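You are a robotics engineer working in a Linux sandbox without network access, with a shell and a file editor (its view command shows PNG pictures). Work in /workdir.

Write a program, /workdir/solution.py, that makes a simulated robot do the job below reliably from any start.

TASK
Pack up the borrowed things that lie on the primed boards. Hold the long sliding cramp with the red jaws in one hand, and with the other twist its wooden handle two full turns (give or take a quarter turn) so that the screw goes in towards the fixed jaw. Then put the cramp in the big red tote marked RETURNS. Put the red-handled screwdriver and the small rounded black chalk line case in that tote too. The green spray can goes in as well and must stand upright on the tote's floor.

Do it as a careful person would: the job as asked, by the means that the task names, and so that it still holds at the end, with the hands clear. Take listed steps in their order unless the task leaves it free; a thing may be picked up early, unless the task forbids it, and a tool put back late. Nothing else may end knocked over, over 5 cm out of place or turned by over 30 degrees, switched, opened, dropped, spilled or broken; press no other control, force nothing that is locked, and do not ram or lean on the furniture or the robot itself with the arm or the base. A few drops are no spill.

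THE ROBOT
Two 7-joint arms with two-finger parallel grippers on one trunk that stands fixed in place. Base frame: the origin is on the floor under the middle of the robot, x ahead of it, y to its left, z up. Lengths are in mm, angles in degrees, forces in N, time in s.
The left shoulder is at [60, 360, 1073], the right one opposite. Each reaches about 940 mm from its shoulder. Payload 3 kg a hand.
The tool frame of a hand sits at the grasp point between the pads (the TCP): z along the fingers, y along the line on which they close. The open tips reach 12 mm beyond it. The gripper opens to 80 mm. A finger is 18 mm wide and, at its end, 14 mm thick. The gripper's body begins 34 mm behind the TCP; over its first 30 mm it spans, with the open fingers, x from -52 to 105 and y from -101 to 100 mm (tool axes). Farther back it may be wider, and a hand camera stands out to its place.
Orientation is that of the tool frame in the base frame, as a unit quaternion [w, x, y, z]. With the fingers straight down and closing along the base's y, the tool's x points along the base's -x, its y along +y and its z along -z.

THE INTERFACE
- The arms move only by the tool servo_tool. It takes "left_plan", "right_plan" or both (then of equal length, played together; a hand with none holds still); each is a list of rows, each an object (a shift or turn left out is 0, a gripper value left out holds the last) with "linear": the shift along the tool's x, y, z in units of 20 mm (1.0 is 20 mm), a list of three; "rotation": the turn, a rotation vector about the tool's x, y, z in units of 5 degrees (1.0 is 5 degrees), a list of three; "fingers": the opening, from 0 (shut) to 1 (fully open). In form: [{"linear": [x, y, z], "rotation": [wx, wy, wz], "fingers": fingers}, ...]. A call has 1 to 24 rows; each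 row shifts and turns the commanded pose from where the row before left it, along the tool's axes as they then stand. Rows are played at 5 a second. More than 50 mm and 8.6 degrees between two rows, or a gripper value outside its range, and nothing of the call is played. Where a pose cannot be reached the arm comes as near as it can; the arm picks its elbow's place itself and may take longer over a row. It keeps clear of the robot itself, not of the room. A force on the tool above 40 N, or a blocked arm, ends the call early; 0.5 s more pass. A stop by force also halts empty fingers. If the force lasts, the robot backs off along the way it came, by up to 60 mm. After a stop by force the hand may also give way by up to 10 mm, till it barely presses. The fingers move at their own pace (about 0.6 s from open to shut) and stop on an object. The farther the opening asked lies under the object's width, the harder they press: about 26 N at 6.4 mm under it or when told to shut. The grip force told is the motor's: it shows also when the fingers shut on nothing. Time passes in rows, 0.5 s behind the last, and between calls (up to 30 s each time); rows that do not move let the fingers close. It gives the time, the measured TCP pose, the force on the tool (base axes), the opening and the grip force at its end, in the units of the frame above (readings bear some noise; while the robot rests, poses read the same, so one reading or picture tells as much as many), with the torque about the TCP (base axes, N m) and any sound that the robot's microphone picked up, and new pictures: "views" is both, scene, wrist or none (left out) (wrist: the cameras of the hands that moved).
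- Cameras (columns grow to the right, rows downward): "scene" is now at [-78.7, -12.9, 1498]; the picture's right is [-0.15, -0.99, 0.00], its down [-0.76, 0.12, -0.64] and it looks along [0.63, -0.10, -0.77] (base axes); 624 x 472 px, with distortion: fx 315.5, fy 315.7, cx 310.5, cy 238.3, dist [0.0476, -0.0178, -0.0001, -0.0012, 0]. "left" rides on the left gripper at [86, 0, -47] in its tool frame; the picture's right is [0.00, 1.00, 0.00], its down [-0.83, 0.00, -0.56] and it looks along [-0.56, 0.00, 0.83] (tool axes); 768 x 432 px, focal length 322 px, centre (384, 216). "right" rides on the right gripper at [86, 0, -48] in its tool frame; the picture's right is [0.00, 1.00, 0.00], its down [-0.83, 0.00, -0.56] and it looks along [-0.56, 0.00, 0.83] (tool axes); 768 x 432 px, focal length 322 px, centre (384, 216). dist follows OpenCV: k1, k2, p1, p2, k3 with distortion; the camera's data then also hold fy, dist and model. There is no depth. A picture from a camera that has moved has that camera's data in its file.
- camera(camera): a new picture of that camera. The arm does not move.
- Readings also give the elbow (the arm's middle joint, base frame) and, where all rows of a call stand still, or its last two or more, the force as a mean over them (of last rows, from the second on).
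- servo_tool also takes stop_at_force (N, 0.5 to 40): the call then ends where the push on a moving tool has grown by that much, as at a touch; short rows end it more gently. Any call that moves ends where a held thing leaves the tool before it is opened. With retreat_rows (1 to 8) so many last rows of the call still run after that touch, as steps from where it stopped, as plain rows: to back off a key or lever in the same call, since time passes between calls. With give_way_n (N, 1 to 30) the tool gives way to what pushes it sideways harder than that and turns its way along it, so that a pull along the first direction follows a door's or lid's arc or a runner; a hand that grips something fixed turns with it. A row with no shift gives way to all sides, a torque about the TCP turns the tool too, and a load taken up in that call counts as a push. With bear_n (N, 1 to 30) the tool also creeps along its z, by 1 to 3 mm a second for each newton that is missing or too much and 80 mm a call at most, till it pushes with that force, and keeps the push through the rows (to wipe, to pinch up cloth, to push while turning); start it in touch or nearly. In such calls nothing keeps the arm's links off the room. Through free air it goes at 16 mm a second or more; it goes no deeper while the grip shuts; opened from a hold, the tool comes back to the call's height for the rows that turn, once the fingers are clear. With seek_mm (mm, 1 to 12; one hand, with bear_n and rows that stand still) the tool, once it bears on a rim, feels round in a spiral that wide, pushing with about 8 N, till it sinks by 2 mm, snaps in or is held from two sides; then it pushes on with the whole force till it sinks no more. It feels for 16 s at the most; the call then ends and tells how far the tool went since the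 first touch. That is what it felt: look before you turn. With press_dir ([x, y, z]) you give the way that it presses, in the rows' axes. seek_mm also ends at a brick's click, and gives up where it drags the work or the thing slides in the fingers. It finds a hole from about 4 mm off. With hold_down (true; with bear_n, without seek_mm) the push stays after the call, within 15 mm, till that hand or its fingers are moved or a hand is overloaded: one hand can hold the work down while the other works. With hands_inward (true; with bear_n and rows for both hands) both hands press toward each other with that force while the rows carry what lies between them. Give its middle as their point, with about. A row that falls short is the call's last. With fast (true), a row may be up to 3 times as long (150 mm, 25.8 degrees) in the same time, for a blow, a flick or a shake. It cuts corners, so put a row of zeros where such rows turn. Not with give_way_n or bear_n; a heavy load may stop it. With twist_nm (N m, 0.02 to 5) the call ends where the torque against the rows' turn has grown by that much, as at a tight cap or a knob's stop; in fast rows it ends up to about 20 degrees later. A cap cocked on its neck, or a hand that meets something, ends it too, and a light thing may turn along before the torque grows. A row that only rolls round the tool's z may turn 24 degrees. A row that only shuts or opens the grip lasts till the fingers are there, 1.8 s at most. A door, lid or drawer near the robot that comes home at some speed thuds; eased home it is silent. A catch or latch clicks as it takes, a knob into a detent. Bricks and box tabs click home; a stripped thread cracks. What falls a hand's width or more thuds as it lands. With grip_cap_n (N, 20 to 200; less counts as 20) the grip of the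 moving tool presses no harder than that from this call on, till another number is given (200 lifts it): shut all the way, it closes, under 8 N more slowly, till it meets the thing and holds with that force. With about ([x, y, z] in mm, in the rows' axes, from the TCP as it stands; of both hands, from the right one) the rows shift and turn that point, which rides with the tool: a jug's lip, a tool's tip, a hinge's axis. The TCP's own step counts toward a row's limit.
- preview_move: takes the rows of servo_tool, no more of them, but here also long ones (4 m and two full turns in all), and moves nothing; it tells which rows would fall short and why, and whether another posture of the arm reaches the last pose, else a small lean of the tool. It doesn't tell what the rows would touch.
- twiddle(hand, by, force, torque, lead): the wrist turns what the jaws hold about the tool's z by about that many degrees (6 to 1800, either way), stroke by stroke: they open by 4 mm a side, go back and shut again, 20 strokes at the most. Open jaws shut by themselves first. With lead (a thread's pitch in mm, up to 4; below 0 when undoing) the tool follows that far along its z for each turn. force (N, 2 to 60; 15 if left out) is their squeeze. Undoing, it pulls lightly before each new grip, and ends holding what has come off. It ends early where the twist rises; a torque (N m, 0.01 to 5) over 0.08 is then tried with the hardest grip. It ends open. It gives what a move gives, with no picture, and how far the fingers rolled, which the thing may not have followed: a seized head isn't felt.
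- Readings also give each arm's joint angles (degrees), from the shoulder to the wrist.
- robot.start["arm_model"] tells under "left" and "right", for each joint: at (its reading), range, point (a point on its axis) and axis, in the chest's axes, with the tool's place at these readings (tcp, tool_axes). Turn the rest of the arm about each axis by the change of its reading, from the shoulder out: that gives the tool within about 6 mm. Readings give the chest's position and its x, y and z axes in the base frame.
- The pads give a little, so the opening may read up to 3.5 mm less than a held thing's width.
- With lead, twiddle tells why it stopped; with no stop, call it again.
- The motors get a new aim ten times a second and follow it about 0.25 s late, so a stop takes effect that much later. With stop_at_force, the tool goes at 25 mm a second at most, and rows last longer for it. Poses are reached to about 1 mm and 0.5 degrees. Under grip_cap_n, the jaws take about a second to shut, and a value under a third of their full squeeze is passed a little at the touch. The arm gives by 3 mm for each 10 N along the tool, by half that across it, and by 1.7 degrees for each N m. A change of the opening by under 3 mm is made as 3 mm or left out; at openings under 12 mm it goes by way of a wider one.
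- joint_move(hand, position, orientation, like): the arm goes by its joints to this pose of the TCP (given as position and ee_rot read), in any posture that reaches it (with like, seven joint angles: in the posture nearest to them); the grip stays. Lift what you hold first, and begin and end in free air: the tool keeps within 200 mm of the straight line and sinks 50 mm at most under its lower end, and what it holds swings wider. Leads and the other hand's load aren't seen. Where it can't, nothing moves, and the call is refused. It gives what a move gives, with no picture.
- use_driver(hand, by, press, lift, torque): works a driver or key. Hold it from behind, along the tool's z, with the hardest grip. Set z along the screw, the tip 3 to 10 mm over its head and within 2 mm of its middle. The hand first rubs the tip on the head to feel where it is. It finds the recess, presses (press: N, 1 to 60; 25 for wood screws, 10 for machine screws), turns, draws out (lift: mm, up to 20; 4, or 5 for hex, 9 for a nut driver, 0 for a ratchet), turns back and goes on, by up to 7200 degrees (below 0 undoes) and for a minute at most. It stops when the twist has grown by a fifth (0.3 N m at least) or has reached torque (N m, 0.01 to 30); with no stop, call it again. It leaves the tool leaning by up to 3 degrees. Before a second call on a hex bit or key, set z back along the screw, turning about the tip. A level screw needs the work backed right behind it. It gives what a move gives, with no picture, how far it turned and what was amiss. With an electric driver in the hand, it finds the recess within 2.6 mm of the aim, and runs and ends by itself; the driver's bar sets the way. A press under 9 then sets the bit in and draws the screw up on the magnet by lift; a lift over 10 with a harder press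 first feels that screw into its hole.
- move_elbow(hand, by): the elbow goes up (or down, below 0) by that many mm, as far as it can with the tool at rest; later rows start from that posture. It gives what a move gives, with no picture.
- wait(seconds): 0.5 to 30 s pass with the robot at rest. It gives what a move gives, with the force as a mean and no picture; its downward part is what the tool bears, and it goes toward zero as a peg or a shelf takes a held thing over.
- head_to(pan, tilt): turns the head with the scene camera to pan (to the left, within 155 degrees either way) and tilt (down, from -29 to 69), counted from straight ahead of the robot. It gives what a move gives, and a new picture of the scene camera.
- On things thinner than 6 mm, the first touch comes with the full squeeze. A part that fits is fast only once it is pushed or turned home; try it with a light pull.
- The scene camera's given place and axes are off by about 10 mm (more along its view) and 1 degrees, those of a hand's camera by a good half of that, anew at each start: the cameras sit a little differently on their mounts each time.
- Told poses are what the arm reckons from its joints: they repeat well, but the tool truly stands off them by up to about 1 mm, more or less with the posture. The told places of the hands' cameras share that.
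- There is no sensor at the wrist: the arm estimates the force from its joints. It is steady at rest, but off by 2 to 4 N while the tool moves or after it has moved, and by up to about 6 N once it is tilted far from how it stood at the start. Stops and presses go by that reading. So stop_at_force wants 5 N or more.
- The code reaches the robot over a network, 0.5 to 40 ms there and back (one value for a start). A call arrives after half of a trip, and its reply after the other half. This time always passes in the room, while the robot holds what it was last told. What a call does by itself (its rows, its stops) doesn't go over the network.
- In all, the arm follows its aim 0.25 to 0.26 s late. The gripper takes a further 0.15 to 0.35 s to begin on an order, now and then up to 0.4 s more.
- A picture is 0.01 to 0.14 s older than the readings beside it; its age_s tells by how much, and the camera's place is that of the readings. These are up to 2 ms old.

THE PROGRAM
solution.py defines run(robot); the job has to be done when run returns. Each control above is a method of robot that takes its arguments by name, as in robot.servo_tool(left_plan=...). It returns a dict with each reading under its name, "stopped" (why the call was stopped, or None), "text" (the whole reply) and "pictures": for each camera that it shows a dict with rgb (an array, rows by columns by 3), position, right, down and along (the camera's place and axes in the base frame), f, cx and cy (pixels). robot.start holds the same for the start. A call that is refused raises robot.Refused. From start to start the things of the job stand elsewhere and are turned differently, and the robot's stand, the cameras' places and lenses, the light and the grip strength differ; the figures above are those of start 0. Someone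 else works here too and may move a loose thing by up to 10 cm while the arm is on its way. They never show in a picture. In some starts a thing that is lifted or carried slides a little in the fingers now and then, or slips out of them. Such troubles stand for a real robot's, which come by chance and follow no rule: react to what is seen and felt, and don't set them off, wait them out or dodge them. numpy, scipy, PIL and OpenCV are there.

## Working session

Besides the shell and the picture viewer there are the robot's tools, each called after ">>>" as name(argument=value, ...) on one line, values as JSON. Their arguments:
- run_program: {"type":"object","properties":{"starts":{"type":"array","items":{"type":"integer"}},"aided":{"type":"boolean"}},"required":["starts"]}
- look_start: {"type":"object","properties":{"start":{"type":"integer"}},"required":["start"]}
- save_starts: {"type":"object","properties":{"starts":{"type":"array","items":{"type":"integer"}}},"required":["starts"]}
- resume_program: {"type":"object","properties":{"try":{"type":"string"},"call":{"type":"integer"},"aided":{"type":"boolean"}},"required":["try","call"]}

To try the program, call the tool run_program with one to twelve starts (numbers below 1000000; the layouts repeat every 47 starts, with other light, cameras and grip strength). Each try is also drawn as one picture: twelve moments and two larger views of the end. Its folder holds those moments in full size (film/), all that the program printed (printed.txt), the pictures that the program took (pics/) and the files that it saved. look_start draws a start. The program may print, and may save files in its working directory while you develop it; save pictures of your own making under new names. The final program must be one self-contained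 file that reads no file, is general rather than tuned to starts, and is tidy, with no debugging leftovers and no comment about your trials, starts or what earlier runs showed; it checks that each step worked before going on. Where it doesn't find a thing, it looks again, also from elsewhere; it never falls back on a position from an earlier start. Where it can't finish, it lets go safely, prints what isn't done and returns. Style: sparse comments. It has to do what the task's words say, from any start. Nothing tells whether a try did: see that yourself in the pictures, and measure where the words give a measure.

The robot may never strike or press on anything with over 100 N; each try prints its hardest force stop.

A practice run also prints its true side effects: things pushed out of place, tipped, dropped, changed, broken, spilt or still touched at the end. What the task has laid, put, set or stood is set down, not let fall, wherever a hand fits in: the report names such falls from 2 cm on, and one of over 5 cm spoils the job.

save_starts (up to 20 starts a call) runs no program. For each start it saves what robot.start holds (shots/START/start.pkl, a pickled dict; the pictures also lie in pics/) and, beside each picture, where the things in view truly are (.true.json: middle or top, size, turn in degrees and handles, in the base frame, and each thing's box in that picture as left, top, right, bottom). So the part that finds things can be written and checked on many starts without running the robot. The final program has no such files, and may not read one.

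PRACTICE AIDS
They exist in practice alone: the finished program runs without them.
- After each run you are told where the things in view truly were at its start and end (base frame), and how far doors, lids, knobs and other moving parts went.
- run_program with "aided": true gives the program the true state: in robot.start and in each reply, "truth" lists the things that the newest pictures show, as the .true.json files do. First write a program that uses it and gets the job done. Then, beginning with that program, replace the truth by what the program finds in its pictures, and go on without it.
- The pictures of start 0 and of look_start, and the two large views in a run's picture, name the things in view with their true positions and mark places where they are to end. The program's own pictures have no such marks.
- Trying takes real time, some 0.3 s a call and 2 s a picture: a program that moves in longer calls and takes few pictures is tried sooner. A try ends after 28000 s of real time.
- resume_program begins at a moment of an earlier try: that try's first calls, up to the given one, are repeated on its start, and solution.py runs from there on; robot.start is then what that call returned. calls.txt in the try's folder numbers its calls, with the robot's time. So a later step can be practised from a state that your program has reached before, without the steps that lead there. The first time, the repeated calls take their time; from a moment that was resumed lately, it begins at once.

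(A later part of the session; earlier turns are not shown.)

```bash
cd /workdir; sed -n 1,330p src/f_job.py
```

```text
# ---------------------------------------------------------------- the job

RAISE = 22
TWIST = 720
PATIENCE = 36  # with one thing, in steps; an impasse counts as several
CLEAR = 1080  # the height at which an empty hand is above everything on the boards
IN_HAND = (3, 1, 4, 1.5, 3, 1)  # how far a held thing may have slid and turned


class Job:
    def __init__(self, robot):
        self.rig = Rig(robot)
        self.tote = Tote()
        self.items = self.cramp, self.driver, self.chalk, self.can = Cramp(), Screwdriver(), ChalkLine(), Can()
        self.eyes = Eyes(self.rig, [self.tote, *self.items])
        self.held = dict.fromkeys(HANDS)
        self.packed, self.fallen, self.places = [], set(), []
        self.task, self.patience = self.cramp, dict.fromkeys(self.items, PATIENCE)
        self.turned, self.raisings, self.relays = 0.0, 0, 0
        self.in_doubt = True

    # -- moving about

    def follow_hands(self):
        for hand, grip in self.held.items():
            if grip:
                grip.thing.pose = self.rig.tool(hand) @ inv(grip.pose)

    def space(self, hand, *skip, other='now'):
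        """other tells where to reckon with the other arm: 'now', 'parked' or None."""
        self.follow_hands()
        own = self.held[hand] and self.held[hand].thing
        boxes = [box for thing in self.eyes.things
                 if thing.pose is not None and thing not in (*skip, own) for box in thing.boxes()]
        if self.in_doubt:
            boxes.append((shift(750, 0, BOARD), (400, 900, 210)))  # whatever may stand on the boards
        balls = [[*(arm.shoulder - drop * Z), 95] for arm in self.rig.arms.values() for drop in (0, 110, 220)]
        if other:
            arm = self.rig.arms[OTHER[hand]]
            q = arm.parked if other == 'parked' else self.rig.joints(OTHER[hand])
            balls += list(arm.balls(q, np.vstack([PALM, finger_balls(self.rig.width(OTHER[hand]))])) + APART)
        return Space(self.rig.arms[hand], boxes, np.array(balls))

    def tip(self, hand):
        return np.vstack([finger_balls(self.rig.width(hand)), load_of(self.held[hand])])

    def pass_through(self, hand, postures):
        for posture in postures:
            stopped = self.rig.swing(hand, posture)
            self.check_hold(hand)
            if stopped:
                raise Setback(f'the {hand} arm was stopped on its way')

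    def travel(self, hand, goal):
        q = self.rig.joints(hand)
        if np.abs(goal - q).max() < 1:
            return
        for stop in self.space(hand).route(q, goal, self.tip(hand), bool(self.held[hand])):
            count = int((np.abs(stop - q) / SWING).max()) + 1
            self.pass_through(hand, np.linspace(q, stop, count + 1)[1:])
            q = stop

    def park(self, hand):
        parked = self.rig.arms[hand].parked
        if not self.held[hand] and np.abs(self.rig.joints(hand) - parked).max() > 12:
            self.travel(hand, parked)

    def rise(self):
        for hand in HANDS:
            tool = self.rig.tool(hand)
            if not self.held[hand] and tool[2, 3] < CLEAR - 5:
                self.rig.line(hand, shift(z=CLEAR - tool[2, 3]) @ tool, step=5, stop_at_force=15)

    def check_hold(self, hand):
        rig, grip = self.rig, self.held[hand]
        if grip and rig.state['stopped']:
            rig.grip(hand, 0)
        if grip and rig.width(hand) < grip.width - 10:
            self.follow_hands()
            self.held[hand], grip.thing.pose = None, grip.thing.seated()
            self.fallen.add(grip.thing)
            raise Setback(f'the {grip.thing.name} slipped out of the fingers')

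    # -- looking

    def lying(self):
        """The tote and the things that are neither in it nor in a hand."""
        away = self.packed + [grip.thing for grip in self.held.values() if grip]
        return [thing for thing in self.eyes.things if thing not in away]

    def look_at(self, hand, target, distance, rolls):
        """Brings a hand's camera to where it sees the target from about that distance; gives its view, if any."""
        lean, bearing, roll = grid((0, 15, 30), range(0, 360, 30), rolls)
        tools = (shift(*target) @ turn(Z, bearing) @ turn(Y, -lean) @ turn(Z, roll - bearing) @ turn(Y, 27)
                 @ DOWN @ shift(-86, 0, 47) @ shift(*(-distance * turn(Y, -27)[:3, 2])))
        plan = self.space(hand).choose(tools[:, None], 0, self.tip(hand), -lean / 40)
        if not plan:
            return []
        self.travel(hand, plan.q[0])
        self.rig.grip(hand, 80)
        return [self.eyes.view(hand)]

    def look_round(self, target):
        views = []
        for hand in HANDS:
            if self.held[hand]:
                views.append(self.eyes.view(hand))
            else:
                self.park(OTHER[hand])
                for rolls in ((-80, -60), (80, 60)):
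                    views += self.look_at(hand, target, 500, rolls)
        self.park('left')
        return views + [self.eyes.view('scene')]

    def survey(self):
        """Finds what lies about, looking from further places for as long as something is missing."""
        eyes, tote, things = self.eyes, self.tote, self.lying()
        before, again = tote.pose, tote.pose is not None
        self.rise()
        views = [] if again else [eyes.view(name) for name in eyes.cameras]
        poses = [pose for thing in things for pose in ([thing.pose] if again else eyes.guesses(thing, views)[:1])]
        middle = np.mean([pose[:2, 3] for pose in poses if pose is not None] or [(600, 0)], 0)
        for offset in ((0, 40), (150, 200), (-200, 150), (0, -250)):
            views += self.look_round((*(middle + offset), BOARD))
            eyes.locate(things, views, again)
            if tote.pose is None:
                tote.pose = before
            if all(thing.pose is not None for thing in (tote, *self.todo())):
                break
        if tote.pose is None:
            raise Impasse('the tote is not to be seen')
        for thing in self.packed:
            thing.pose = max(tote.pose @ turn(Z, [0, 180]) @ inv(before), key=np.trace) @ thing.pose
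        for thing in things[1:]:
            if thing.pose is not None and not self.note_if_packed(thing) and abs(thing.ground((0, 0)) - BOARD) < 4:
                self.places.append(thing.pose[:2, 3])
        self.in_doubt = False

    def note_if_packed(self, thing):
        """Tells whether it is in the tote. What has fallen in there is still to be set down properly."""
        inside = self.tote.holds(thing)
        thing.sunk = 130 * inside
        if inside and thing not in self.fallen and (thing is not self.can or thing.upright()):
            self.packed.append(thing)
        return inside

    def observe(self, hand):
        """Makes sure that nothing has been moved; gives the views of the hand and the head."""
        self.follow_hands()
        views = [self.eyes.view(name) for name in (hand, 'scene')]
        for thing in self.lying():
            if thing.pose is not None and self.eyes.has_moved(thing, views):
                raise Setback(f'the {thing.name} is no longer where it was')
        return views

    def refit_grip(self, hand, views):
        """Finds how the load sits in the hand by now."""
        self.follow_hands()
        grip = self.held[hand]
        seen = self.eyes.follow(grip.thing, views, IN_HAND, (0, 12, 24, 36))
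        self.held[hand] = grip._replace(pose=inv(grip.thing.pose) @ self.rig.tool(hand))
        return seen

    # -- taking and setting down

    def approach(self, hand, grip):
        """Looks at the thing twice more on the way in; gives the pose in which to grip it."""
        rig, thing = self.rig, grip.thing
        seen = self.eyes.follow(thing, self.observe(hand)[:1])
        if seen:
            path = pick_paths(thing.pose @ grip.pose)
            rig.line(hand, *path[:2], step=10, opening=thing.opening(grip.width), stop_at_force=8)
        if not seen or not self.eyes.follow(thing, [self.eyes.view(hand)]):
            raise Setback(f'the {thing.name} is not where it was expected')
        path = pick_paths(thing.pose @ grip.pose)
        if rig.line(hand, *path[1:3], step=10, stop_at_force=8) or rig.line(hand, path[3], step=3, stop_at_force=6):
            rig.line(hand, rig.tool(hand) @ shift(z=-1))
        return path[3]

    def close_on(self, hand, plan):
        rig, grip, thing = self.rig, plan.grip, plan.grip.thing
        self.travel(hand, plan.q[0])
        rig.grip(hand, 80)
        goal = self.approach(hand, grip)

        def arrived():
            return norm(rig.tool(hand)[:3, 3] - goal[:3, 3]) < 11

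        if arrived() and rig.grip(hand, 0):
            rig.line(hand, rig.tool(hand) @ shift(z=-1.5))
            rig.grip(hand, 0)
        if not arrived() or not -6 < rig.width(hand) - grip.width < 8:
            rig.grip(hand, thing.opening(grip.width))
            rig.line(hand, goal @ shift(z=-90))
            raise Setback(f'the fingers did not get hold of the {thing.name}')
        self.held[hand] = grip._replace(pose=inv(thing.pose) @ rig.tool(hand))
        if thing in self.packed:
            self.packed.remove(thing)

    def lift(self, hand, height):
        """Raises the load until it is at least that high over the boards."""
        self.follow_hands()
        rise = BOARD + height - self.held[hand].thing.bottom()
        if rise > 3:
            self.rig.line(hand, shift(z=rise) @ self.rig.tool(hand), step=10)
            self.check_hold(hand)

    def open_hand(self, hand, opening):
        self.follow_hands()
        self.fallen.discard(self.held[hand].thing)
        self.held[hand] = None
        self.rig.grip(hand, opening)

    def release(self, hand, clear):
        """Opens a little, rises straight up by that much and sees where the thing has come to rest."""
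        grip, tool = self.held[hand], self.rig.tool(hand)
        self.open_hand(hand, grip.width + 14)
        self.rig.line(hand, shift(z=30) @ tool, step=8)
        self.rig.line(hand, shift(z=clear) @ tool)
        seen = self.eyes.follow(grip.thing, [self.eyes.view(hand)], grip.thing.tumbled)
        if grip.thing is self.can and not seen:
            self.in_doubt = True
        else:
            self.note_if_packed(grip.thing)

    def carry(self, hand, plan, low=False):
        """Brings the load over its place; gives the way down, corrected by what is seen there."""
        before, thing, postures = self.tote.pose, plan.grip.thing, None
        if low:
            self.lift(hand, thing.cruise)
            postures = self.space(hand).skim(self.rig.joints(hand), plan, self.tip(hand), self.spots(12))
        if postures is None:
            self.lift(hand, 120 + thing.sunk)
            self.travel(hand, plan.q[0])
        else:
            self.pass_through(hand, postures)
        views = self.observe(hand)
        self.eyes.follow(self.tote, views[:1])
        self.refit_grip(hand, views)
        return self.tote.pose @ inv(before) @ plan.path @ inv(plan.grip.pose) @ self.held[hand].pose

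    def put(self, hand, plan):
        """Carries the load low, as it may slip, and lowers it onto its place until it is felt to stand there."""
        rig, path = self.rig, self.carry(hand, plan, low=True)
        above = max(rig.tool(hand)[2, 3] - path[-1, 2, 3], 20)
        (rig.line(hand, *shift(z=[above, 20]) @ path[-1], step=5, stop_at_force=9)
         or rig.line(hand, shift(z=-14) @ path[-1], step=1.5, stop_at_force=6))
        self.check_hold(hand)
        thing, height = plan.grip.thing, rig.tool(hand)[2, 3]
        if height > path[-1, 2, 3] + 8:
            self.refit_grip(hand, [self.eyes.view(name) for name in (hand, 'scene')])
            if thing.pose[2, 3] > (plan.path[-1] @ inv(plan.grip.pose))[2, 3] + 12:
                rig.line(hand, path[0], step=15)
                self.check_hold(hand)
                raise Setback(f'the {thing.name} met something on its way down')
        self.release(hand, path[0, 2, 3] - height)

    def others(self, *but):
        return np.vstack([[(0, 0, 0, 0)], *(carried_balls(thing.pose, thing.balls) for thing in self.items
                                            if thing not in but and thing.pose is not None)])

    def plan_to_tote(self, space, picks):
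        thing, tote = picks[0].grip.thing, self.tote
        x, y, yaw = rng.uniform(-1, 1, (3, 4000))
        pitched = turn(Y, np.negative(thing.pitches))
        pitched = shift(z=tote.FLOOR - carried(pitched, thing.points)[..., 2].min(1)) @ pitched
        rests = tote.pose @ shift(x * 150, y * 130) @ turn(Z, 180 * yaw) @ rng.choice(pitched, len(x))

        def cost(poses):
            outside = (np.abs((inv(tote.pose) @ poses)[:, :2, 3]) > tote.INNER).any(1)
            return 100.0 * outside + 40 * poses[:, 2, 0] ** 2

        return put_plan(space, self.others(thing), picks, rests, 235, cost)

    def spots(self, count):
        """Spots on the boards, between those where things have lain."""
        places = np.array(self.places or [thing.pose[:2, 3] for thing in self.items if thing.pose is not None])
        spots = rng.dirichlet(np.full(len(places), 1.6 / len(places)), count) @ places
        return spots + 0.1 * (places.mean(0) - spots)

    def plan_to_board(self, space, picks, reserved=NOTHING, toward=None):
        """To a spot near the arm that serves the tote, pointing toward that heading if one is given."""
        thing, spots = picks[0].grip.thing, self.spots(1500)
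        others = self.others(thing)
        rests = shift(*spots.T, BOARD) @ turn(Z, rng.uniform(0, 360, len(spots))) @ thing.stance()
        shoulder = min((arm.shoulder[:2] for arm in self.rig.arms.values()),
                       key=lambda place: norm(place - self.tote.pose[:2, 3]))

        def cost(poses):
            place = poses[:, :2, 3]
            askew = 0 if toward is None else 10 * (1 - (turn(Z, -toward) @ poses @ inv(thing.stance()))[:, 0, 0])
            astray = norm(place[:, None] - spots[:300], axis=2).min(1)
            crowded = (55 - ball_gap(carried_balls(poses, thing.balls), others)).clip(0)
            far = (norm(place - shoulder, axis=1) - 620).clip(0)
            return far / 100 + (astray - 10).clip(0) / 5 + crowded / 15 + askew

        return put_plan(space, np.vstack([others, reserved]), picks, rests, 110, cost)

    def plan_rake(self, thing, space, picks):
        spots = self.spots(300)

        def cost(poses):
            place = poses[:, :3, 3]
            stretch = np.min([norm(place - arm.shoulder, axis=1) for arm in self.rig.arms.values()], 0)
            astray = norm(place[:, None, :2] - spots, axis=2).min(1)
            return (stretch - 860).clip(0) / 25 + (astray / 40) ** 2

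        return rake_plan(space, self.others(thing, picks[0].grip.thing), self.tote.boxes(), picks, thing, cost)

    def find_way(self, thing, planner, sites=None):
        """The best hand, its pick of the thing (unless it holds that already) and the planner's way on."""
        hands, options = list(filter(self.held.get, HANDS)), []
        for hand in hands or HANDS:
            space = self.space(hand, thing, other='parked')
            picks = [Plan(0, self.held[hand], None, [self.rig.joints(hand)])] if hands else pick_plans(space, thing, sites=sites)
            plans = picks and planner(space, picks)
            options += [(hand, *plans)] if plans else []
        return max(options, key=lambda option: option[2].merit, default=None)

    def take(self, hand, pick, onward):
        self.park(OTHER[hand])
        if not self.held[hand]:
            self.close_on(hand, pick)
        return hand, onward

    def move(self, thing, *planners):
        """Sets the thing down by the first planner that finds a way."""
        for planner in planners:
            way = self.find_way(thing, planner)
```

```bash
cd /workdir; sed -n 330,620p src/f_job.py
```

```text
            way = self.find_way(thing, planner)
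            if way:
                return self.put(*self.take(*way))
        raise (Impasse if any(self.held.values()) else Blocked)(f'there is no way to move the {thing.name}')

    def out_of_reach(self, thing):
        return (thing in self.todo() and thing.pose is not None and not thing.sunk
                and not any(pick_plans(self.space(hand, *self.items, other=None), thing) for hand in HANDS))

    def rake(self, thing, tool):
        """Draws the thing nearer with the tool, or first makes room for that; tells whether either was possible."""
        if tool.pose is None:
            return False
        find_way = partial(self.find_way, tool, partial(self.plan_rake, thing), tool.rake_sites())
        way = find_way()
        if not way:
            return self.make_room(find_way, thing, tool)
        rig, hand, path = self.rig, way[0], self.carry(*self.take(*way))
        (rig.line(hand, *path[:3], step=5, stop_at_force=8)
         or rig.line(hand, *path[3:-1], step=5, stop_at_force=14))
        rig.line(hand, shift(z=path[-1, 2, 3] - path[-2, 2, 3]) @ rig.tool(hand), step=15)
        self.check_hold(hand)
        self.in_doubt = True
        return True

    def bring_nearer(self, thing):
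        """With the cramp's jaw while that is at hand, later with the screwdriver; tells whether a step was made."""
        if self.cramp in self.todo():
            return self.rake(thing, self.cramp)
        if self.driver.pose is None:
            raise Impasse(f'the {thing.name} is out of reach')
        if not self.rake(thing, self.driver):
            self.patience[thing] -= 5
            self.move(self.driver, partial(self.plan_to_board, toward=10))
        return True

    def make_room(self, find_way, *spared):
        """Sets aside the thing without which a way would be found; tells whether there was one."""
        for other in reversed(self.lying()[1:]):
            if other in spared or other.pose is None:
                continue
            pose, other.pose = other.pose, None
            way, other.pose = find_way(), pose
            if way:
                arm, pick, onward = self.rig.arms[way[0]], *way[1:]
                swept = np.vstack([*arm.balls(pick.q, np.vstack([PALM, finger_balls(80)])),
                                   *arm.balls(onward.q, np.vstack([PALM, load_of(pick.grip)]))])
                swept = swept[swept[:, 2] - swept[:, 3] < BOARD + 2 * other.height + 25] + APART
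                way = self.find_way(other, partial(self.plan_to_board, reserved=swept))
            if way:
                self.put(*self.take(*way))
                return True
        return False

    def stand_can_up(self):
        rig, can = self.rig, self.can
        plans = {hand: stand_plan(self.space(hand, can, other='parked'), can) for hand in HANDS}
        hand = best_hand(plans)
        if not hand:
            self.patience[can] -= 3
            return self.move(can, partial(self.plan_to_board, toward=-90))
        self.park(OTHER[hand])
        self.close_on(hand, plans[hand])
        tools = can.standing_up() @ self.held[hand].pose
        rig.line(hand, *(shift(z=3) @ tools), step=8, angle=3)
        rig.line(hand, shift(z=-10) @ rig.tool(hand), step=1.5, stop_at_force=5)
        self.check_hold(hand)
        self.open_hand(hand, 80)
        rig.line(hand, rig.tool(hand) @ shift(z=-70), step=10)
        self.in_doubt = True

    # -- the cramp

    def plan_cramp_to_tote(self, space, grip):
        paths = np.repeat(cramp_rests(self.tote, self.cramp) @ grip.pose, 3, 0)
        return space.choose(paths, 4, finger_balls(grip.width + 14), grip=grip)

    def plan_cramp_picks(self, space, pose):
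        """The picks whose grip also serves for laying the cramp in the tote."""
        alone = self.space('right', self.cramp, other='parked')
        options = [(pick, self.plan_cramp_to_tote(alone, pick.grip)) for pick in pick_plans(space, self.cramp, pose)]
        return [pick._replace(merit=pick.merit + put.merit) for pick, put in options if put]

    def plan_deep_grip(self):
        """On the board the bar reaches only the finger tips, so the left hand first raises one end."""
        cramp, options = self.cramp, []
        left, right = self.space('left', cramp, other=None), self.space('right', cramp, other=None)
        for end, pivot in cramp.ENDS:
            tipped, sites = cramp.tipped(pivot, BOARD + RAISE), cramp.end_sites(end)
            raisings = pick_plans(left, cramp, sites=sites)
            for pick in self.plan_cramp_picks(right, tipped)[:4]:
                raisings += pick_plans(left.beside(right.arm, pick.q[3:4]), cramp, sites=sites)[:2]
            for raising in raisings:
                picks = self.plan_cramp_picks(right.beside(left.arm, raising.q[[0, 3]]), tipped)
                options += [(raising, inv(cramp.pose) @ tipped, pick) for pick in picks]
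        return max(options, key=lambda option: option[0].merit + option[2].merit, default=None)

    def take_deep_grip(self, raising, tipping, pick):
        rig = self.rig
        self.park('right')
        self.close_on('left', raising)
        down = rig.tool('left')
        try:
            rig.line('left', self.cramp.pose @ tipping @ self.held['left'].pose, step=6)
            self.check_hold('left')
            self.close_on('right', pick)
        finally:
            if self.held['left']:
                if not self.held['right']:
                    rig.line('left', down, step=4, stop_at_force=10)
                self.open_hand('left', 34)
                rig.line('left', rig.tool('left') @ shift(z=-90))
        self.park('left')

    def take_cramp(self):
        """By a deep grip if at all possible, as the twisting works the bar out of a shallow one."""
        plans = self.raisings < 3 and self.plan_deep_grip()
        if plans:
            self.raisings += 1
            self.take_deep_grip(*plans)
            self.raisings = self.relays = 0
        else:
            picks = self.plan_cramp_picks(self.space('right', self.cramp, other='parked'), self.cramp.pose)
            if not picks or self.relays < 3:
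                self.raisings, self.relays = 0, self.relays + 1
                return self.move(self.cramp, partial(self.plan_to_board, toward=75))
            self.park('left')
            self.close_on('right', best(picks))
        self.lift('right', 120)

    def measure_cramp(self, path):
        """Finds how the cramp sits in the right hand, from both ends of the left hand's stroke."""
        rig, views = self.rig, []
        for tool in (path[-1], path[0]):
            rig.line('left', *turning(rig.tool('left'), tool))
            views.append(self.eyes.view('left'))
        self.check_hold('right')
        if not self.refit_grip('right', views + [self.eyes.view('right')]):
            raise Setback('the cramp is not seen in the hand')

    def strokes(self, path):
        """Turns the handle on, a quarter turn at a time, for as long as all feels right."""
        rig = self.rig
        while self.turned < TWIST - 20:
            rig.grip('left', 0)
            if not 16 < rig.width('left') < 24:
                raise Setback('the fingers are not on the handle')
            start = rig.tool('left')
            stopped = rig.line('left', start @ turn(X, -min(STROKE, TWIST - self.turned)))
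            gained = -rotation_of(inv(start) @ rig.tool('left'))[0]
            amiss = rig.width('left') < 16 or rig.width('right') < 14
            self.turned += gained / 2 if amiss else gained
            self.cramp.screw_in(gained)
            if stopped or amiss:
                raise Setback('a stroke at the handle went amiss')
            rig.grip('left', 40)
            if self.turned < TWIST - 20:
                rig.line('left', path[2])

    def twist(self):
        rig = self.rig
        self.park('left')
        holder, twister = self.space('right', other=None), self.space('left', self.cramp, other=None)
        plan = twist_plan(holder, twister, self.held['right'])
        if not plan:
            raise Setback('there is no room to work the handle')
        self.travel('right', plan.q[0])
        plan = self.space('left', self.cramp).choose(
            twist_paths(self.cramp.pose, np.arange(65, 116, 10)), 4, finger_balls(80))
        if not plan:
            raise Setback('the left hand does not reach the handle')
        stroke = inv(self.cramp.pose) @ plan.path
        self.travel('left', plan.q[-1])
        rig.grip('left', 80)
        self.measure_cramp(plan.path)
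        path = self.cramp.pose @ stroke
        try:
            if rig.line('left', path[0], path[2], step=5, opening=44, stop_at_force=8):
                raise Setback('the left hand met the cramp on its way to the handle')
            self.strokes(path)
        finally:
            rig.grip('left', 44)
            rig.line('left', rig.tool('left') @ shift(z=-90), opening=80)
            self.check_hold('right')
        self.measure_cramp(path)

    def lay_cramp(self):
        self.park('left')
        plan = self.plan_cramp_to_tote(self.space('right'), self.held['right'])
        if not plan:
            return self.move(self.cramp, partial(self.plan_to_board, toward=75))
        rig, path = self.rig, self.carry('right', plan)
        (rig.line('right', *path[:3], step=5, stop_at_force=10)
         or rig.line('right', *path[3:], step=2.5, angle=1, stop_at_force=12))
        self.check_hold('right')
        if rig.tool('right')[2, 3] > path[5, 2, 3] + 8:
            rig.line('right', path[2], path[0], step=15)
            self.check_hold('right')
            raise Setback('the cramp met something on its way down')
        self.release('right', 200)

    # -- the whole

    def todo(self):
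        return [thing for thing in self.items if thing not in self.packed and self.patience[thing] > 0]

    def advance(self, thing):
        """Does the next step with the thing."""
        grip = self.held['left'] or self.held['right']
        if grip and grip.thing is not thing or self.held['left'] and thing is self.cramp:
            self.move(grip.thing, self.plan_to_board)
        elif thing.pose is None:
            raise Impasse(f'the {thing.name} is not to be seen')
        elif thing is self.can and not grip and not thing.upright():
            self.stand_can_up()
        elif thing is not self.cramp:
            self.move(thing, self.plan_to_tote, self.plan_to_board)
        elif not grip:
            self.take_cramp()
        elif self.turned < TWIST - 20:
            self.twist()
        else:
            self.lay_cramp()

    def step(self):
        if self.in_doubt:
            return self.survey()
        for self.task in (self.chalk, self.can):
            if not any(self.held.values()) and self.out_of_reach(self.task) and self.bring_nearer(self.task):
                return None
        self.task = self.todo()[0]
        try:
            self.advance(self.task)
        except Blocked:
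            if self.task.sunk and self.task in self.fallen:
                self.fallen.remove(self.task)
                self.note_if_packed(self.task)
            elif not self.make_room(partial(self.find_way, self.task, lambda space, picks: picks[:1] * 2), self.task):
                raise

    def let_go(self, hand):
        """Sets the load down on the boards or, failing that, on whatever is below it."""
        self.in_doubt = False
        try:
            self.move(self.held[hand].thing, self.plan_to_board)
        except Setback:
            if self.held[hand]:
                tool = self.rig.tool(hand)
                self.rig.line(hand, shift(z=BOARD - tool[2, 3]) @ tool, step=4, stop_at_force=8)
                self.open_hand(hand, 80)
        self.in_doubt = True

    def run(self):
        while self.todo():
            self.task, effort = self.todo()[0], 1
            try:
                self.step()
            except Setback as setback:
                print(f'Setback: {setback}.')
                self.in_doubt, effort = True, 8 if isinstance(setback, Impasse) else 1
            self.patience[self.task] -= effort
        for hand in filter(self.held.get, HANDS):
            self.let_go(hand)
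        self.rise()
        for hand in HANDS:
            with suppress(Setback):
                self.park(hand)
        if self.turned < TWIST - 20:
            print(f'Not done: the handle has been turned by only {self.turned:.0f} degrees.')
        for thing in self.items:
            if thing not in self.packed:
                print(f'Not done: the {thing.name} is not packed as asked.')


def turning(start, goal):
    """Way points round the handle, 90 mm from it."""
    hub = start @ shift(z=90)
    vector = rotation_of(inv(start) @ goal)
    return [hub @ spin(vector * k) @ shift(z=-90) for k in (0.25, 0.5, 0.75)] + [goal]


def run(robot):
    Job(robot).run()
```

```bash
cd /workdir; cat src/c_vision.py
```

```text
# ---------------------------------------------------------------- seeing

Edges = namedtuple('Edges', 'slopes misses found noise reach share')
Fit = namedtuple('Fit', 'poses covariance seen match')  # how many whole outlines showed, and what share matched
DRIFT = (2, 2, 0.4, 0.2, 0.2, 1.5)


def sample(image, pixels):
    return np.concatenate([cv2.remap(image, chunk, None, cv2.INTER_LINEAR, borderMode=cv2.BORDER_REPLICATE)
                           for chunk in np.array_split(pixels.astype(np.float32), 1 + len(pixels) // 30000)])


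def hidden(eye, points, boxes, balls):
    """Which of the points lie behind a box or a ball."""
    rays, centres = points - eye, balls[:, :3] - eye
    along = rays @ centres.T
    square = (rays ** 2).sum(1)[:, None]
    nearest = (along / square).clip(0, 1)
    covered = ((centres ** 2).sum(1) - 2 * nearest * along + nearest ** 2 * square < balls[:, 3] ** 2).any(1)
    for pose, half in boxes:
        origin, directions = (eye - pose[:3, 3]) @ pose[:3, :3], rays @ pose[:3, :3] + 1e-9
        low, high = (-origin - half) / directions, (half - origin) / directions
        covered |= np.minimum(low, high).max(1).clip(0) < np.maximum(low, high).min(1).clip(max=1)
    return covered


class Camera:
    """pose is how far the camera sits from where it is told to be; white is the boards' colour in it."""

    def __init__(self, name):
        self.name, self.pose, self.white = name, np.eye(4), None


class View:
    """A picture as maps that are about 1 on a part of each colour and 0 on the boards."""

    def __init__(self, camera, picture, robot_balls, fingers=None):
        self.camera, self.robot_balls, self.fingers = camera, robot_balls, fingers
        self.told = frame([picture['right'], picture['down'], picture['along']], picture['position'])
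        self.focal, self.centre = picture['f'], np.array([picture['cx'], picture['cy']])
        rgb = np.asarray(picture['rgb'], np.float32)
        if picture.get('dist') is not None:
            lens, ideal = (np.array([[self.focal, 0, picture['cx']], [0, fy, picture['cy']], [0, 0, 1]])
                           for fy in (picture['fy'], self.focal))
            rgb = cv2.undistort(rgb, lens, np.array(picture['dist']), None, ideal)
        self.rgb = cv2.GaussianBlur(rgb, (0, 0), 0.6) + 6
        self.size = np.array(rgb.shape[1::-1])
        if camera.white is None:
            x, y = grid(np.arange(400, 1000, 15), np.arange(-300, 700, 15))
            pixels, inside = self.project(np.c_[x, y, np.full(len(x), BOARD)])
            colours = sample(self.rgb, pixels[None, inside])[0]
            camera.white = np.median(colours[colours[:, 1] > 0.75 * np.percentile(colours[:, 1], 85)], 0)
        r, g, b = np.log(self.rgb / camera.white).transpose(2, 0, 1)
        yellow = g - b
        red = r - g - 0.65 * yellow  # the same in daylight and lamplight
        plain = (2 - np.abs(red) / 0.2).clip(0, 1)
        self.shades = {'brick': red / 0.4, 'red': red / 0.6, 'scarlet': red / 0.95, 'green': -red / 0.65,
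                       'wood': plain * yellow / 0.42, 'black': plain * -g / 1.3, 'pale': (b - r) / 0.35}

    def eye(self):
        return self.told @ self.camera.pose

    def project(self, points, eye=None):
        """Pixels, and which of them are in the picture."""
        local = carried(inv(self.eye() if eye is None else eye), points)
        pixels = self.focal * local[..., :2] / local[..., 2:].clip(1) + self.centre
        return pixels, (local[..., 2] > 25) & ((pixels > 3) & (pixels < self.size - 4)).all(-1)

    def contrast(self, part, poses, boxes):
        """For each pose, how much more of its colour is on the part than around it."""
        points, count = carried(poses, np.vstack([part.core, part.ring])), len(part.core)
        pixels, shown = self.project(points)
        shade = sample(self.shades[part.colour], pixels).clip(0, 1.2 if len(part.ring) else 0.8)
        around = (shade * shown)[:, count:].sum(1) / shown[:, count:].sum(1).clip(1)
        contrast = ((shade - around[:, None] - 0.2) * shown)[:, :count].mean(1)
        return contrast * ~hidden(self.eye()[:3, 3], points[:, count // 2], boxes, self.robot_balls)

    def blobs(self, part, height):
        """Places at that height where a patch of the part's colour and about its size is seen."""
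        eye, places = self.eye(), []
        area = np.sort(np.ptp(part.points, axis=0))[1:].prod()
        for level in (0.45, 0.8):
            mask = cv2.morphologyEx((self.shades[part.colour] > level).view(np.uint8), cv2.MORPH_OPEN, np.ones((2, 2)))
            _, _, stats, middles = cv2.connectedComponentsWithStats(mask, connectivity=4)
            rays = np.c_[(middles[1:] - self.centre) / self.focal, np.ones(len(middles) - 1)] @ eye[:3, :3].T
            depth = (height - eye[2, 3]) / rays[:, 2].clip(max=-1e-3)
            share = stats[1:, cv2.CC_STAT_AREA] * (depth / self.focal) ** 2 / area
            places.append((eye[:3, 3] + depth[:, None] * rays)[(depth > 0) & (share > 0.15) & (share < 3.5)])
        return np.vstack(places)

    def outline(self, part, pose, eye):
        """Points round the part's silhouette, with their outward directions in the picture."""
        corners = part.points[carried(inv(eye) @ pose, part.points)[:, 2] > 25]
        if len(corners) < 4:
            return np.empty((0, 3)), np.empty((0, 2))
        pixels = self.project(carried(pose, corners), eye)[0]
        hull = cv2.convexHull(pixels.astype(np.float32), returnPoints=False).ravel()
        after = np.roll(hull, -1)
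        sides = pixels[after] - pixels[hull]
        lengths = norm(sides, axis=1) + 1e-6
        ends = np.cumsum(lengths)
        count = int(np.clip(ends[-1] / 3, 12, 90))
        at = (np.arange(count) + 0.5) * ends[-1] / count
        i = np.searchsorted(ends, at)
        back = ((ends[i] - at) / lengths[i])[:, None]
        return back * corners[hull[i]] + (1 - back) * corners[after[i]], sides[i, ::-1] * (1, -1) / lengths[i, None]

    def steps(self, colour, pixels, normals, reach):
        """How far out from each pixel the colour ends, and whether it does."""
        offsets = np.arange(-int(2 * reach) - 4, int(2 * reach) + 5) / 2
        lines = pixels[:, None] + offsets[:, None] * normals[:, None]
        rgb = sample(self.rgb, lines)
        change = norm(rgb[:, 2:] - rgb[:, :-2], axis=2)
        if colour == 'steel':
            gate = 4 * change[:, 3:-3] / rgb[:, 4:-4].sum(2) ** 0.5 / 20
        else:
            shade = sample(self.shades[colour], lines)
            beyond = shade if colour == 'black' else np.maximum.accumulate(shade[:, ::-1], 1)[:, ::-1]
            gate = (shade[:, :-8] - beyond[:, 8:]).clip(0, 0.8) * (4 * shade[:, :-8] - 1).clip(0, 1)
        top = (gate * np.sqrt(change[:, 3:-3]) * np.exp(-(offsets[4:-4] / reach) ** 2 / 2)).argmax(1)
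        rows, around = np.arange(len(top)), top[:, None] + np.arange(1, 6)
        weights = change[rows[:, None], around] ** 3 + 1e-6
        return (offsets[around + 1] * weights).sum(1) / weights.sum(1), gate[rows, top] > 0.25

    def edges(self, part, pose, eye, boxes, covariance, narrowing):
        """Matches the silhouette to the picture; slopes are by shifts and turns of the part and of the camera."""
        points, normals = self.outline(part, pose, eye)
        whole = len(points)
        pixels, keep = self.project(carried(pose, points), eye)
        if boxes is not None and keep.any():
            keep &= ~hidden(eye[:3, 3], carried(pose, points), boxes, self.robot_balls)
        if keep.sum() < 4:
            return None
        points, normals, pixels = points[keep], normals[keep], pixels[keep]
        relative = inv(eye) @ pose
        local = carried(relative, points)
        scale = self.focal / local[:, 2:]
        slope = scale * np.c_[normals, -(normals * local[:, :2]).sum(1) / local[:, 2]]
        own = slope @ relative[:3, :3]
        slopes = np.hstack([own, np.radians(np.cross(points, own)), -slope, -np.radians(np.cross(local, slope))])
        doubt = np.sqrt(((slopes @ covariance) * slopes).sum(1).mean())
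        reach = np.clip(2.5 * doubt * narrowing, max(2.0, 1.5 * np.median(scale)), 50)
        if part.colour == 'steel' and narrowing > 0.2:
            return None
        misses, found = self.steps(part.colour, pixels, normals, reach)
        noise = np.hypot(0.4, 0.4 * scale[:, 0]) * max(1, len(points) / 10) ** 0.5
        return Edges(slopes, misses, found, noise * (3 if part.colour == 'steel' else 1), reach, len(points) / whole)


class Eyes:
    """Keeps the poses of the things and the cameras' mounts, with a Kalman filter over them all."""

    def __init__(self, rig, things):
        self.rig, self.things = rig, things
        self.cameras = {name: Camera(name) for name in ('scene', *HANDS)}
        self.slots = {body: np.arange(6) + 6 * i for i, body in enumerate([*self.cameras.values(), *things])}
        spread = np.ones(6 * len(self.slots))
        spread[:18] = 7, 7, 13, 0.8, 0.8, 0.8, *(4, 4, 7.5, 0.45, 0.45, 0.45) * 2
        self.covariance = np.diag(spread ** 2)

    def view(self, name):
        rig = self.rig
        rig.call('camera', camera=name)
        balls = []
        for hand in HANDS:
            fingers = finger_balls(rig.width(hand))
            balls.append(carried_balls(rig.tool(hand), fingers * (1, 1, 1, 1.25)) if hand == name
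                         else rig.arms[hand].balls(rig.joints(hand), np.vstack([PALM, fingers])))
        fingers = rig.tool(name) if name in HANDS and rig.width(name) > 79 else None
        return View(self.cameras[name], rig.state['pictures'][name], np.vstack(balls), fingers)

    def boxes(self, but):
        return [box for thing in self.things if thing is not but and thing.pose is not None for box in thing.boxes()]

    def doubting(self, thing, spread, afresh=True):
        """The covariance with this spread for the thing, instead of or on top of what it had."""
        covariance, slot = self.covariance.copy(), self.slots[thing]
        if afresh:
            covariance[slot] = covariance[:, slot] = 0
        covariance[slot, slot] += np.square(spread)
        return covariance

    def fit(self, views, guesses, covariance, pads=()):
        """Moves the guessed poses and the cameras until the silhouettes match; nothing is kept yet."""
        starts = {body: guesses.get(body, body.pose) for body in self.slots}
        boxes = {thing: self.boxes(thing) for thing in guesses}
        prior, state = inv(covariance), np.zeros(len(covariance))

        def pose_of(body):
            change = state[self.slots[body]]
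            return starts[body] @ shift(*change[:3]) @ spin(change[3:])

        for narrowing in (1, 0.6, 0.35, 0.2, 0.1, 0):
            matches, poses = [], {thing: pose_of(thing) for thing in guesses}
            seen, found = dict.fromkeys(guesses, 0.0), dict.fromkeys(guesses, 0.0)
            for view in views:
                eye, mount = view.told @ pose_of(view.camera), self.slots[view.camera]
                for thing in guesses:
                    slots = np.r_[self.slots[thing], mount]
                    for part in thing.marked:
                        edges = view.edges(part, poses[thing], eye, boxes[thing], covariance[np.ix_(slots, slots)], narrowing)
                        if edges:
                            matches.append((slots, edges))
                            share = edges.share / len(thing.marked)
                            seen[thing] += share
                            found[thing] += share * (edges.found & (np.abs(edges.misses) < 0.8 * edges.reach)).mean()
                for part in pads if view.fingers is not None else ():
                    spread = np.pad(covariance[np.ix_(mount, mount)], (6, 0))
                    edges = view.edges(part, view.fingers, eye, None, spread, narrowing)
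                    if edges:
                        matches.append((mount, edges._replace(slopes=edges.slopes[:, 6:])))
            step = np.zeros_like(state)
            for strictness in (1, 2, 3):
                information, pull = prior.copy(), -prior @ state
                for slots, edges in matches:
                    left = edges.misses - edges.slopes @ step[slots]
                    weights = edges.found / edges.noise ** 2 / (1 + (strictness * left / edges.reach) ** 2) ** 2
                    information[np.ix_(slots, slots)] += edges.slopes.T * weights @ edges.slopes
                    pull[slots] += edges.slopes.T * weights @ edges.misses
                step = np.linalg.solve(information, pull)
            state += step
        poses = {body: pose_of(body) for body in starts if starts[body] is not None}
        return Fit(poses, inv(information), seen, {thing: found[thing] / max(seen[thing], 0.1) for thing in seen})

    def keep(self, fit):
        self.covariance = fit.covariance
        for body, pose in fit.poses.items():
            body.pose = pose

    def guesses(self, thing, views, stance=0):
        """The likeliest poses of the thing in one of its stances, going by patches of its colours."""
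        boxes, poses, (resting, yaws) = self.boxes(thing), [], thing.stances[stance]
        height = -carried(resting, thing.points)[:, 2].min()
        for part in thing.coloured:
            middle = carried(resting, part.core).mean(0)
            places = np.vstack([view.blobs(part, BOARD + height + middle[2]) for view in views])
            places = places[(places[:, 0] > 120) & (places[:, 0] < 1200) & (np.abs(places[:, 1]) < 900)]
            places = places[np.unique(places // 8, axis=0, return_index=True)[1]]
            turns = turn(Z, yaws) @ shift(*-middle) @ resting
            poses += list((shift(*places.T)[:, None] @ turns).reshape(-1, 4, 4))
        wide = max(6, 0.1 * np.ptp(thing.points[:, 1]))
        for size in (0, 1.5, 0.7, 0.3):
            if not poses:
                break
            tries = np.array(poses)
            if size:
                x, y, yaw = rng.normal(size=(3, 60, 1)) * np.reshape((wide, wide, thing.spread[5]), (3, 1, 1)) * size
                tries = np.concatenate([tries, *(shift(x, y) @ turned_on_the_spot(tries, yaw))])
            merit = np.zeros(len(tries))
            for view in views:
                for part in thing.coloured + thing.labels:
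                    merit += view.contrast(part, tries, boxes)
            merit[box_gap(carried_balls(tries, thing.balls), boxes) < -0.7 * thing.balls[:, 3].min()] = 0
            poses, least = [], max(0.1, 0.4 * merit.max())
            while len(poses) < (4 if size == 0.3 else 8) and merit.max() > least:
                pose = tries[merit.argmax()]
                poses.append(pose)
                merit[(norm(tries[:, :3, 3] - pose[:3, 3], axis=1) < 25) & (tries[:, :3, 0] @ pose[:3, 0] > 0.9)] = 0
        return poses

    def search(self, thing, views, poses, spread):
        """The best fit from these poses, if any is convincing."""
        def merit(fit):
            labels = sum(view.contrast(part, fit.poses[thing][None], [])[0] for view in views for part in thing.labels)
            return fit.seen[thing] * (fit.match[thing] - 0.5) + labels / 4

        covariance = self.doubting(thing, spread)
        fits = [self.fit(views, {thing: pose}, covariance) for pose in poses if pose is not None]
        fits = [fit for fit in fits if fit.match[thing] > 0.62 and fit.seen[thing] > min(0.12 * len(views), 1)
                and carried(fit.poses[thing], thing.points)[:, 2].min() > BOARD - 50]
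        return max(fits, key=merit, default=None)

    def locate(self, things, views, tumbled):
        """Searches for each of the things, then fits them and the cameras all together."""
        before, last = self.covariance, {thing: thing.pose for thing in things}
        for thing in things:
            thing.pose = None
        self.keep(self.fit(views, {}, before, PADS))
        for thing in things:
            stances = range(len(thing.stances) if tumbled else 1)
            poses = [pose for stance in stances for pose in self.guesses(thing, views, stance)]
            fit = self.search(thing, views, [last[thing], *poses], thing.tumbled if tumbled else thing.spread)
            if fit:
                self.keep(fit)
        self.covariance, guesses = before, {}
        for thing in things:
            if thing.pose is not None:
                flat = not tumbled or abs(thing.pose[2, 2]) > 0.9 and thing.distance(thing.seated()) < 6
                guesses[thing] = thing.seated() if flat else thing.pose
                self.covariance = self.doubting(thing, thing.seating if flat else thing.tumbled)
        self.keep(self.fit(views, guesses, self.covariance, PADS))

    def follow(self, thing, views, spread=DRIFT, drops=(0,)):
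        """Corrects the pose, or one lower by a drop, by about that spread; tells whether the thing was seen there."""
        covariance = self.doubting(thing, spread, afresh=False)
        fits = {drop: self.fit(views, {thing: shift(z=-drop) @ thing.pose}, covariance) for drop in drops}
        fit = fits[max(drops, key=lambda drop: fits[drop].match[thing] - drop / 300)]
        if fit.match[thing] < 0.28:
            return False
        self.keep(fit)
        return True

    def has_moved(self, thing, views):
        here = self.fit(views, {thing: thing.pose}, self.doubting(thing, DRIFT, afresh=False))
        if here.seen[thing] < 0.3:
            return False
        if here.match[thing] > 0.7:
            return thing.distance(here.poses[thing]) > 25
        near = [pose for pose in self.guesses(thing, views) if norm(pose[:3, 3] - thing.pose[:3, 3]) < 140]
        there = self.search(thing, views, [thing.pose, *near], thing.spread)
        return bool(there) and there.match[thing] > here.match[thing] + 0.15 and thing.distance(there.poses[thing]) > 25
```

```bash
cd /workdir; ls dev; cat dev/sub.py dev/st.py dev/p1.py dev/res.py; cat dev/wrap.py; cat dev/m2.py
```

```text
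START.py
base0.py
brief.py
e1.py
e2.py
e3.py
e4.py
e5.py
h1.py
h2.py
h3.py
h4.py
kin.py
lay.py
lg.py
load.py
m1.py
m2.py
m3.py
mock.py
mont.py
p1.py
p10.py
p2.py
p3.py
p4.py
p5.py
p6.py
p7.py
p8.py
p9.py
rect.py
res.py
shape.py
show.py
sl.py
st.py
stub.py
sub.py
t1.py
t10.py
t2.py
t3.py
t4.py
t5.py
t6.py
t7.py
t8.py
t9.py
v1.py
v10.py
v11.py
v12.py
v13.py
v14.py
v15.py
v2.py
v3.py
v4.py
v5.py
v6.py
v7.py
v8.py
v9.py
vis.py
wrap.py
x1.py
x2.py
x3.py
x4.py
x5.py
x6.py
def sub(f,*pairs):
    s=open(f).read()
    for a,b in pairs:
        assert s.count(a)==1,(f,a,s.count(a))
        s=s.replace(a,b)
    open(f,'w').write(s)
def between(f,a,b,new):
    s=open(f).read(); assert s.count(a)==1,(a,s.count(a)); i=s.index(a); k=s.index(b,i) if b else len(s)
    open(f,'w').write(s[:i]+new+s[k:])
def rep(f,a,b): sub(f,(a,b))
exec(open('/workdir/dev/p1.py').read().split("if __name__")[0])
def state(run,i):
    model,L=pickle.load(open(f'/workdir/runs/{run}/log.pkl','rb')); e=L[i]
    m,j=setup(int(run.split('start')[1])%47,0); true_eyes(m)
    first=[l for l in L if all(p is not None for p in l['poses'].values())][0]
    j.places=[p[:2,3] for n,p in first['poses'].items() if n!='tote']
    for t in j.eyes.things:
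        t.pose=e['poses'][t.name]
        if t.pose is not None: m.T[t.name]=t.pose.copy()
    for h in HANDS:
        m.q[h]=np.array(e['state'][f'{h}_joint angles']); m.w[h]=e['state'][f'{h}_width']
        g=e['held'][h]
        if g: t=[t for t in j.items if t.name==g[0]][0]; j.held[h]=Grip(t,g[1],round(m.w[h])); m.att[h]=(g[0],inv(g[1]))
    j.packed=[t for t in j.items if t.name in e['packed']]; j.rig.state.update(m.reply())
    return m,j
exec(open('/workdir/dev/load.py').read()); exec(open('/workdir/dev/mock.py').read())
def setup(s,gone):
    m=Mock(s); j=Job(m); j.in_doubt=False
    for t in j.eyes.things: t.pose=m.T[t.name]
    j.places=[t.pose[:2,3] for t in j.items]
    for t in j.items[:gone]: t.pose=None
    return m,j
if __name__=='__main__':
  for s,k in ((6,2),(9,2),(11,2),(24,2),(29,2),(37,2),(19,1),(30,1),(12,3),(20,3)):
    m,j=setup(s,k); t=j.items[k]
    print(s,*[f"{x.name[:3]} {x.pose[0,3]:.0f},{x.pose[1,3]:.0f},{heading(x.pose):.0f}" for x in j.eyes.things if x.pose is not None],sep='|')
    G=grips_on(t,t.pose,t.sites())
    for h in HANDS:
        sp=j.space(h,t,other='parked'); R=[g for g,c in G if sp.arm.in_reach(t.pose@g.pose)]
        room=[box_gap(carried_balls(pick_paths(t.pose@g.pose),np.vstack([PALM,finger_balls(opening_for(g.width))])),sp.boxes).min() for g in R]
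        print('   ',h,len(G),len(R),len(pick_plans(sp,t)),np.sort(room)[::-1][:6])
"""res.py RUN TIME: builds solution.py that goes on from the state logged before TIME (hands empty); prints the call."""
import pickle,sys,base64,os
run,t=sys.argv[1],float(sys.argv[2])
model,L=pickle.load(open(f'/workdir/runs/{run}/log.pkl','rb'))
e=[l for l in L if l['state']['t']<=t][-1]
first=[l for l in L if all(p is not None for p in l['poses'].values())][0]
blob=dict(model=model,poses=e['poses'],packed=e['packed'],cams=e['cams'],cov=e['cov'],places=[p[:2,3] for n,p in first['poses'].items() if n!='tote'],chest={k:e['state'][k] for k in('chest axes','chest position')})
open('/tmp/resume.py','w').write(f'''
import base64
BLOB=pickle.loads(base64.b64decode({base64.b64encode(pickle.dumps(blob))!r}))
_init=Job.__init__
def init(self,robot):
    robot.start.update(arm_model=BLOB['model'],**BLOB['chest']); _init(self,robot)
    for t in self.eyes.things: t.pose=BLOB['poses'][t.name]
    for n,c in self.eyes.cameras.items(): c.pose,c.white=BLOB['cams'][n]
    self.eyes.covariance=BLOB['cov']; self.places=BLOB['places']; self.packed=[t for t in self.items if t.name in BLOB['packed']]
    self.turned=720*(self.cramp in self.packed)
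Job.__init__=init
''')
os.system('/workdir/mk.sh dev/wrap.py /tmp/resume.py '+' '.join(sys.argv[3:]))
print([l for l in open(f'/workdir/runs/{run}/calls.txt') if float(l.split()[1])<=t][-1])

import pickle,time
NAMES={'sliding cramp':'cramp','screwdriver':'screwdriver','black chalk line':'chalk line','primer spray can':'spray can','returns tote':'tote'}
TEXT=[]; _print=print
def print(*a): TEXT.append(' '.join(map(str,a)))
LOG=[]; J={'tag':'','truth':{}}
def fmt(e,d=0): return '['+' '.join(f'{v:.{d}f}' for v in e)+']'
def now(): return f"{J['job'].rig.state['t']:.0f}"
_view=Eyes.view
def view(self,name):
    v=_view(self,name); st=self.rig.state; j=J['job']
    T=st.get('truth') or []; T=T['things'] if isinstance(T,dict) else T
    for t in T:
        if t['name']!='tote': J['truth'][NAMES.get(t['name'],t['name'])]=t
    pic=dict(st['pictures'][name]); pic['rgb']=cv2.imencode('.png',np.ascontiguousarray(pic['rgb']))[1]
    LOG.append(dict(cam=name,tag=J['tag'],state={**{k:x for k,x in st.items() if k not in('arm_model','pictures')},'pictures':{name:pic}},
        held={h:g and (g.thing.name,g.pose) for h,g in j.held.items()},poses={t.name:t.pose for t in self.things},packed=[t.name for t in j.packed],
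        cams={n:(c.pose,c.white) for n,c in self.cameras.items()},cov=self.covariance.copy()))
    return v
Eyes.view=view
def terr(t):
    x=J['truth'].get(t.name)
    if t.pose is None: return 'NONE'
    return fmt(t.pose[:3,3]-x['centre'])+(f"t{x['tilt']}" if x['tilt'] else '') if x else ''
_follow=Eyes.follow
def follow(self,thing,views,*a):
    b=thing.pose; F=[]; fit=self.fit; self.fit=lambda *x:(F.append(fit(*x)),F[-1])[1]
    r=_follow(self,thing,views,*a); del self.fit; F=[f for f in F if f.poses[thing] is thing.pose]+F; d=inv(b)@thing.pose
    if thing.name!='tote' or not r: print(f"   #{len(LOG)-1} {thing.name[:5]} {'' if r else 'UNSEEN '}s{F[0].seen[thing]:.1f} m{F[0].match[thing]:.2f} d{fmt(np.r_[d[:3,3],rotation_of(d)])} e{terr(thing)}")
    return r
Eyes.follow=follow
_call=Rig.call
def call(self,control,**a):
    try: r=_call(self,control,**a)
    except Setback as s: print(now(),str(s)[:70]); raise
    if r and 'as much as was asked' not in r: print(now(),control,str(r)[:100])
    elif r: print('   touch',fmt(self.tool('left' if 'left_plan' in a else 'right')[:3,3]))
    if control=='joint_move':
        e=np.abs(self.joints(a['hand'])-a['like']).max()
        if e>25: print(now(),'posture off',round(e),fmt(a['like']),fmt(self.joints(a['hand'])))
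    return r
Rig.call=call
def _w(n):
    f=getattr(Job,n)
    def g(self,*a):
        J['tag']=n
        if n=='close_on': print(now(),'pick',a[0],a[1].grip.thing.name,f'{a[1].merit:.1f}',fmt(a[1].path[3,:3,2],1))
        elif n=='put': print(now(),'put',a[0],f'{a[1].merit:.1f}',fmt(a[1].path[-1,:3,3]))
        elif n in('twist','lay_cramp','stand_can_up','make_room','rake'): print(now(),n)
        r=f(self,*a)
        if n=='survey': print(now(),'survey',*[terr(t) for t in self.lying()])
        if n=='twist': print('   turned',round(self.turned),J['truth'].get('sliding cramp handle',{}).get('now'),'grip',fmt(self.held['right'].pose[:3,3]))
        return r
    setattr(Job,n,g)
for _n in ('close_on','put','twist','lay_cramp','survey','release','measure_cramp','stand_can_up','make_room','rake'): _w(_n)
def run(robot):
    J['job']=Job(robot); t0=time.time()
    try: J['job'].run()
    finally:
        print(now(),'end; real',round(time.time()-t0),'cpu',round(time.process_time()))
        open('log.txt','w').write('\n'.join(TEXT)+'\n'); _print(sum(t.startswith('Setb') for t in TEXT),'setbacks',*[t for t in TEXT if t.startswith('Not')])
        pickle.dump((robot.start['arm_model'],LOG),open('log.pkl','wb'))
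exec(open('/workdir/dev/load.py').read()); exec(open('/workdir/dev/mock.py').read())
import io,contextlib
OUT=[]
def _w(n):
    f=getattr(Job,n)
    def g(self,*a):
        if n=='close_on': OUT.append(f"{a[0][0].upper()}:{a[1].grip.thing.name[:3]}{np.degrees(np.arccos(min(1,-a[1].path[3,2,2]))):.0f}")
        else: OUT.append(n.upper())
        return f(self,*a)
    setattr(Job,n,g)
for n in ('close_on','stand_can_up','rake'): _w(n)
_sk=Space.skim
def sk(self,start,plan,tip,spots):
    r=_sk(self,start,plan,tip,spots)
    if r is None: OUT.append(f'(noskim {(plan.q[0]-start).round().astype(int)})')
    else:
        P=self.arm.fk(np.vstack([start,r]))[0][:,:3,3]; d=norm(np.diff(P[:,:2],axis=0),axis=1); hi=P[1:,2]>P[0,2]+60
        OUT.append(f'({len(r)}:{d[~hi].sum():.0f}+{d[hi].sum():.0f})')
    return r
Space.skim=sk
for arg in sys.argv[1:]:
    s,*mods=arg.split(':'); s=int(s); m=Mock(s)
    for mod in mods:
        if mod=='flip': m.T['cramp']=m.T['cramp']@turn(X,180)
        elif mod[0]=='c': m.T['cramp']=shift(*map(float,mod[1:].split(',')[:2]),823)@turn(Z,float(mod.split(',')[2]))
        elif mod[0]=='l': m.T['spray can']=shift(*m.T['spray can'][:2,3],840)@turn(Z,float(mod[1:]))@turn(Y,90)
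        elif mod[0]=='k': m.T['chalk line'][:2,3]=list(map(float,mod[1:].split(',')))
    true_eyes(m); OUT.clear(); t0=time.time(); b=io.StringIO()
    with contextlib.redirect_stdout(b): j=Job(m); j.run()
    print(arg,*OUT,m.T['spray can'][:2,3].round(),f'miss{m.worst:.0f}' if m.worst else '',f'{time.time()-t0:.0f}s',*dict.fromkeys(b.getvalue().split('\n')),flush=True)
```

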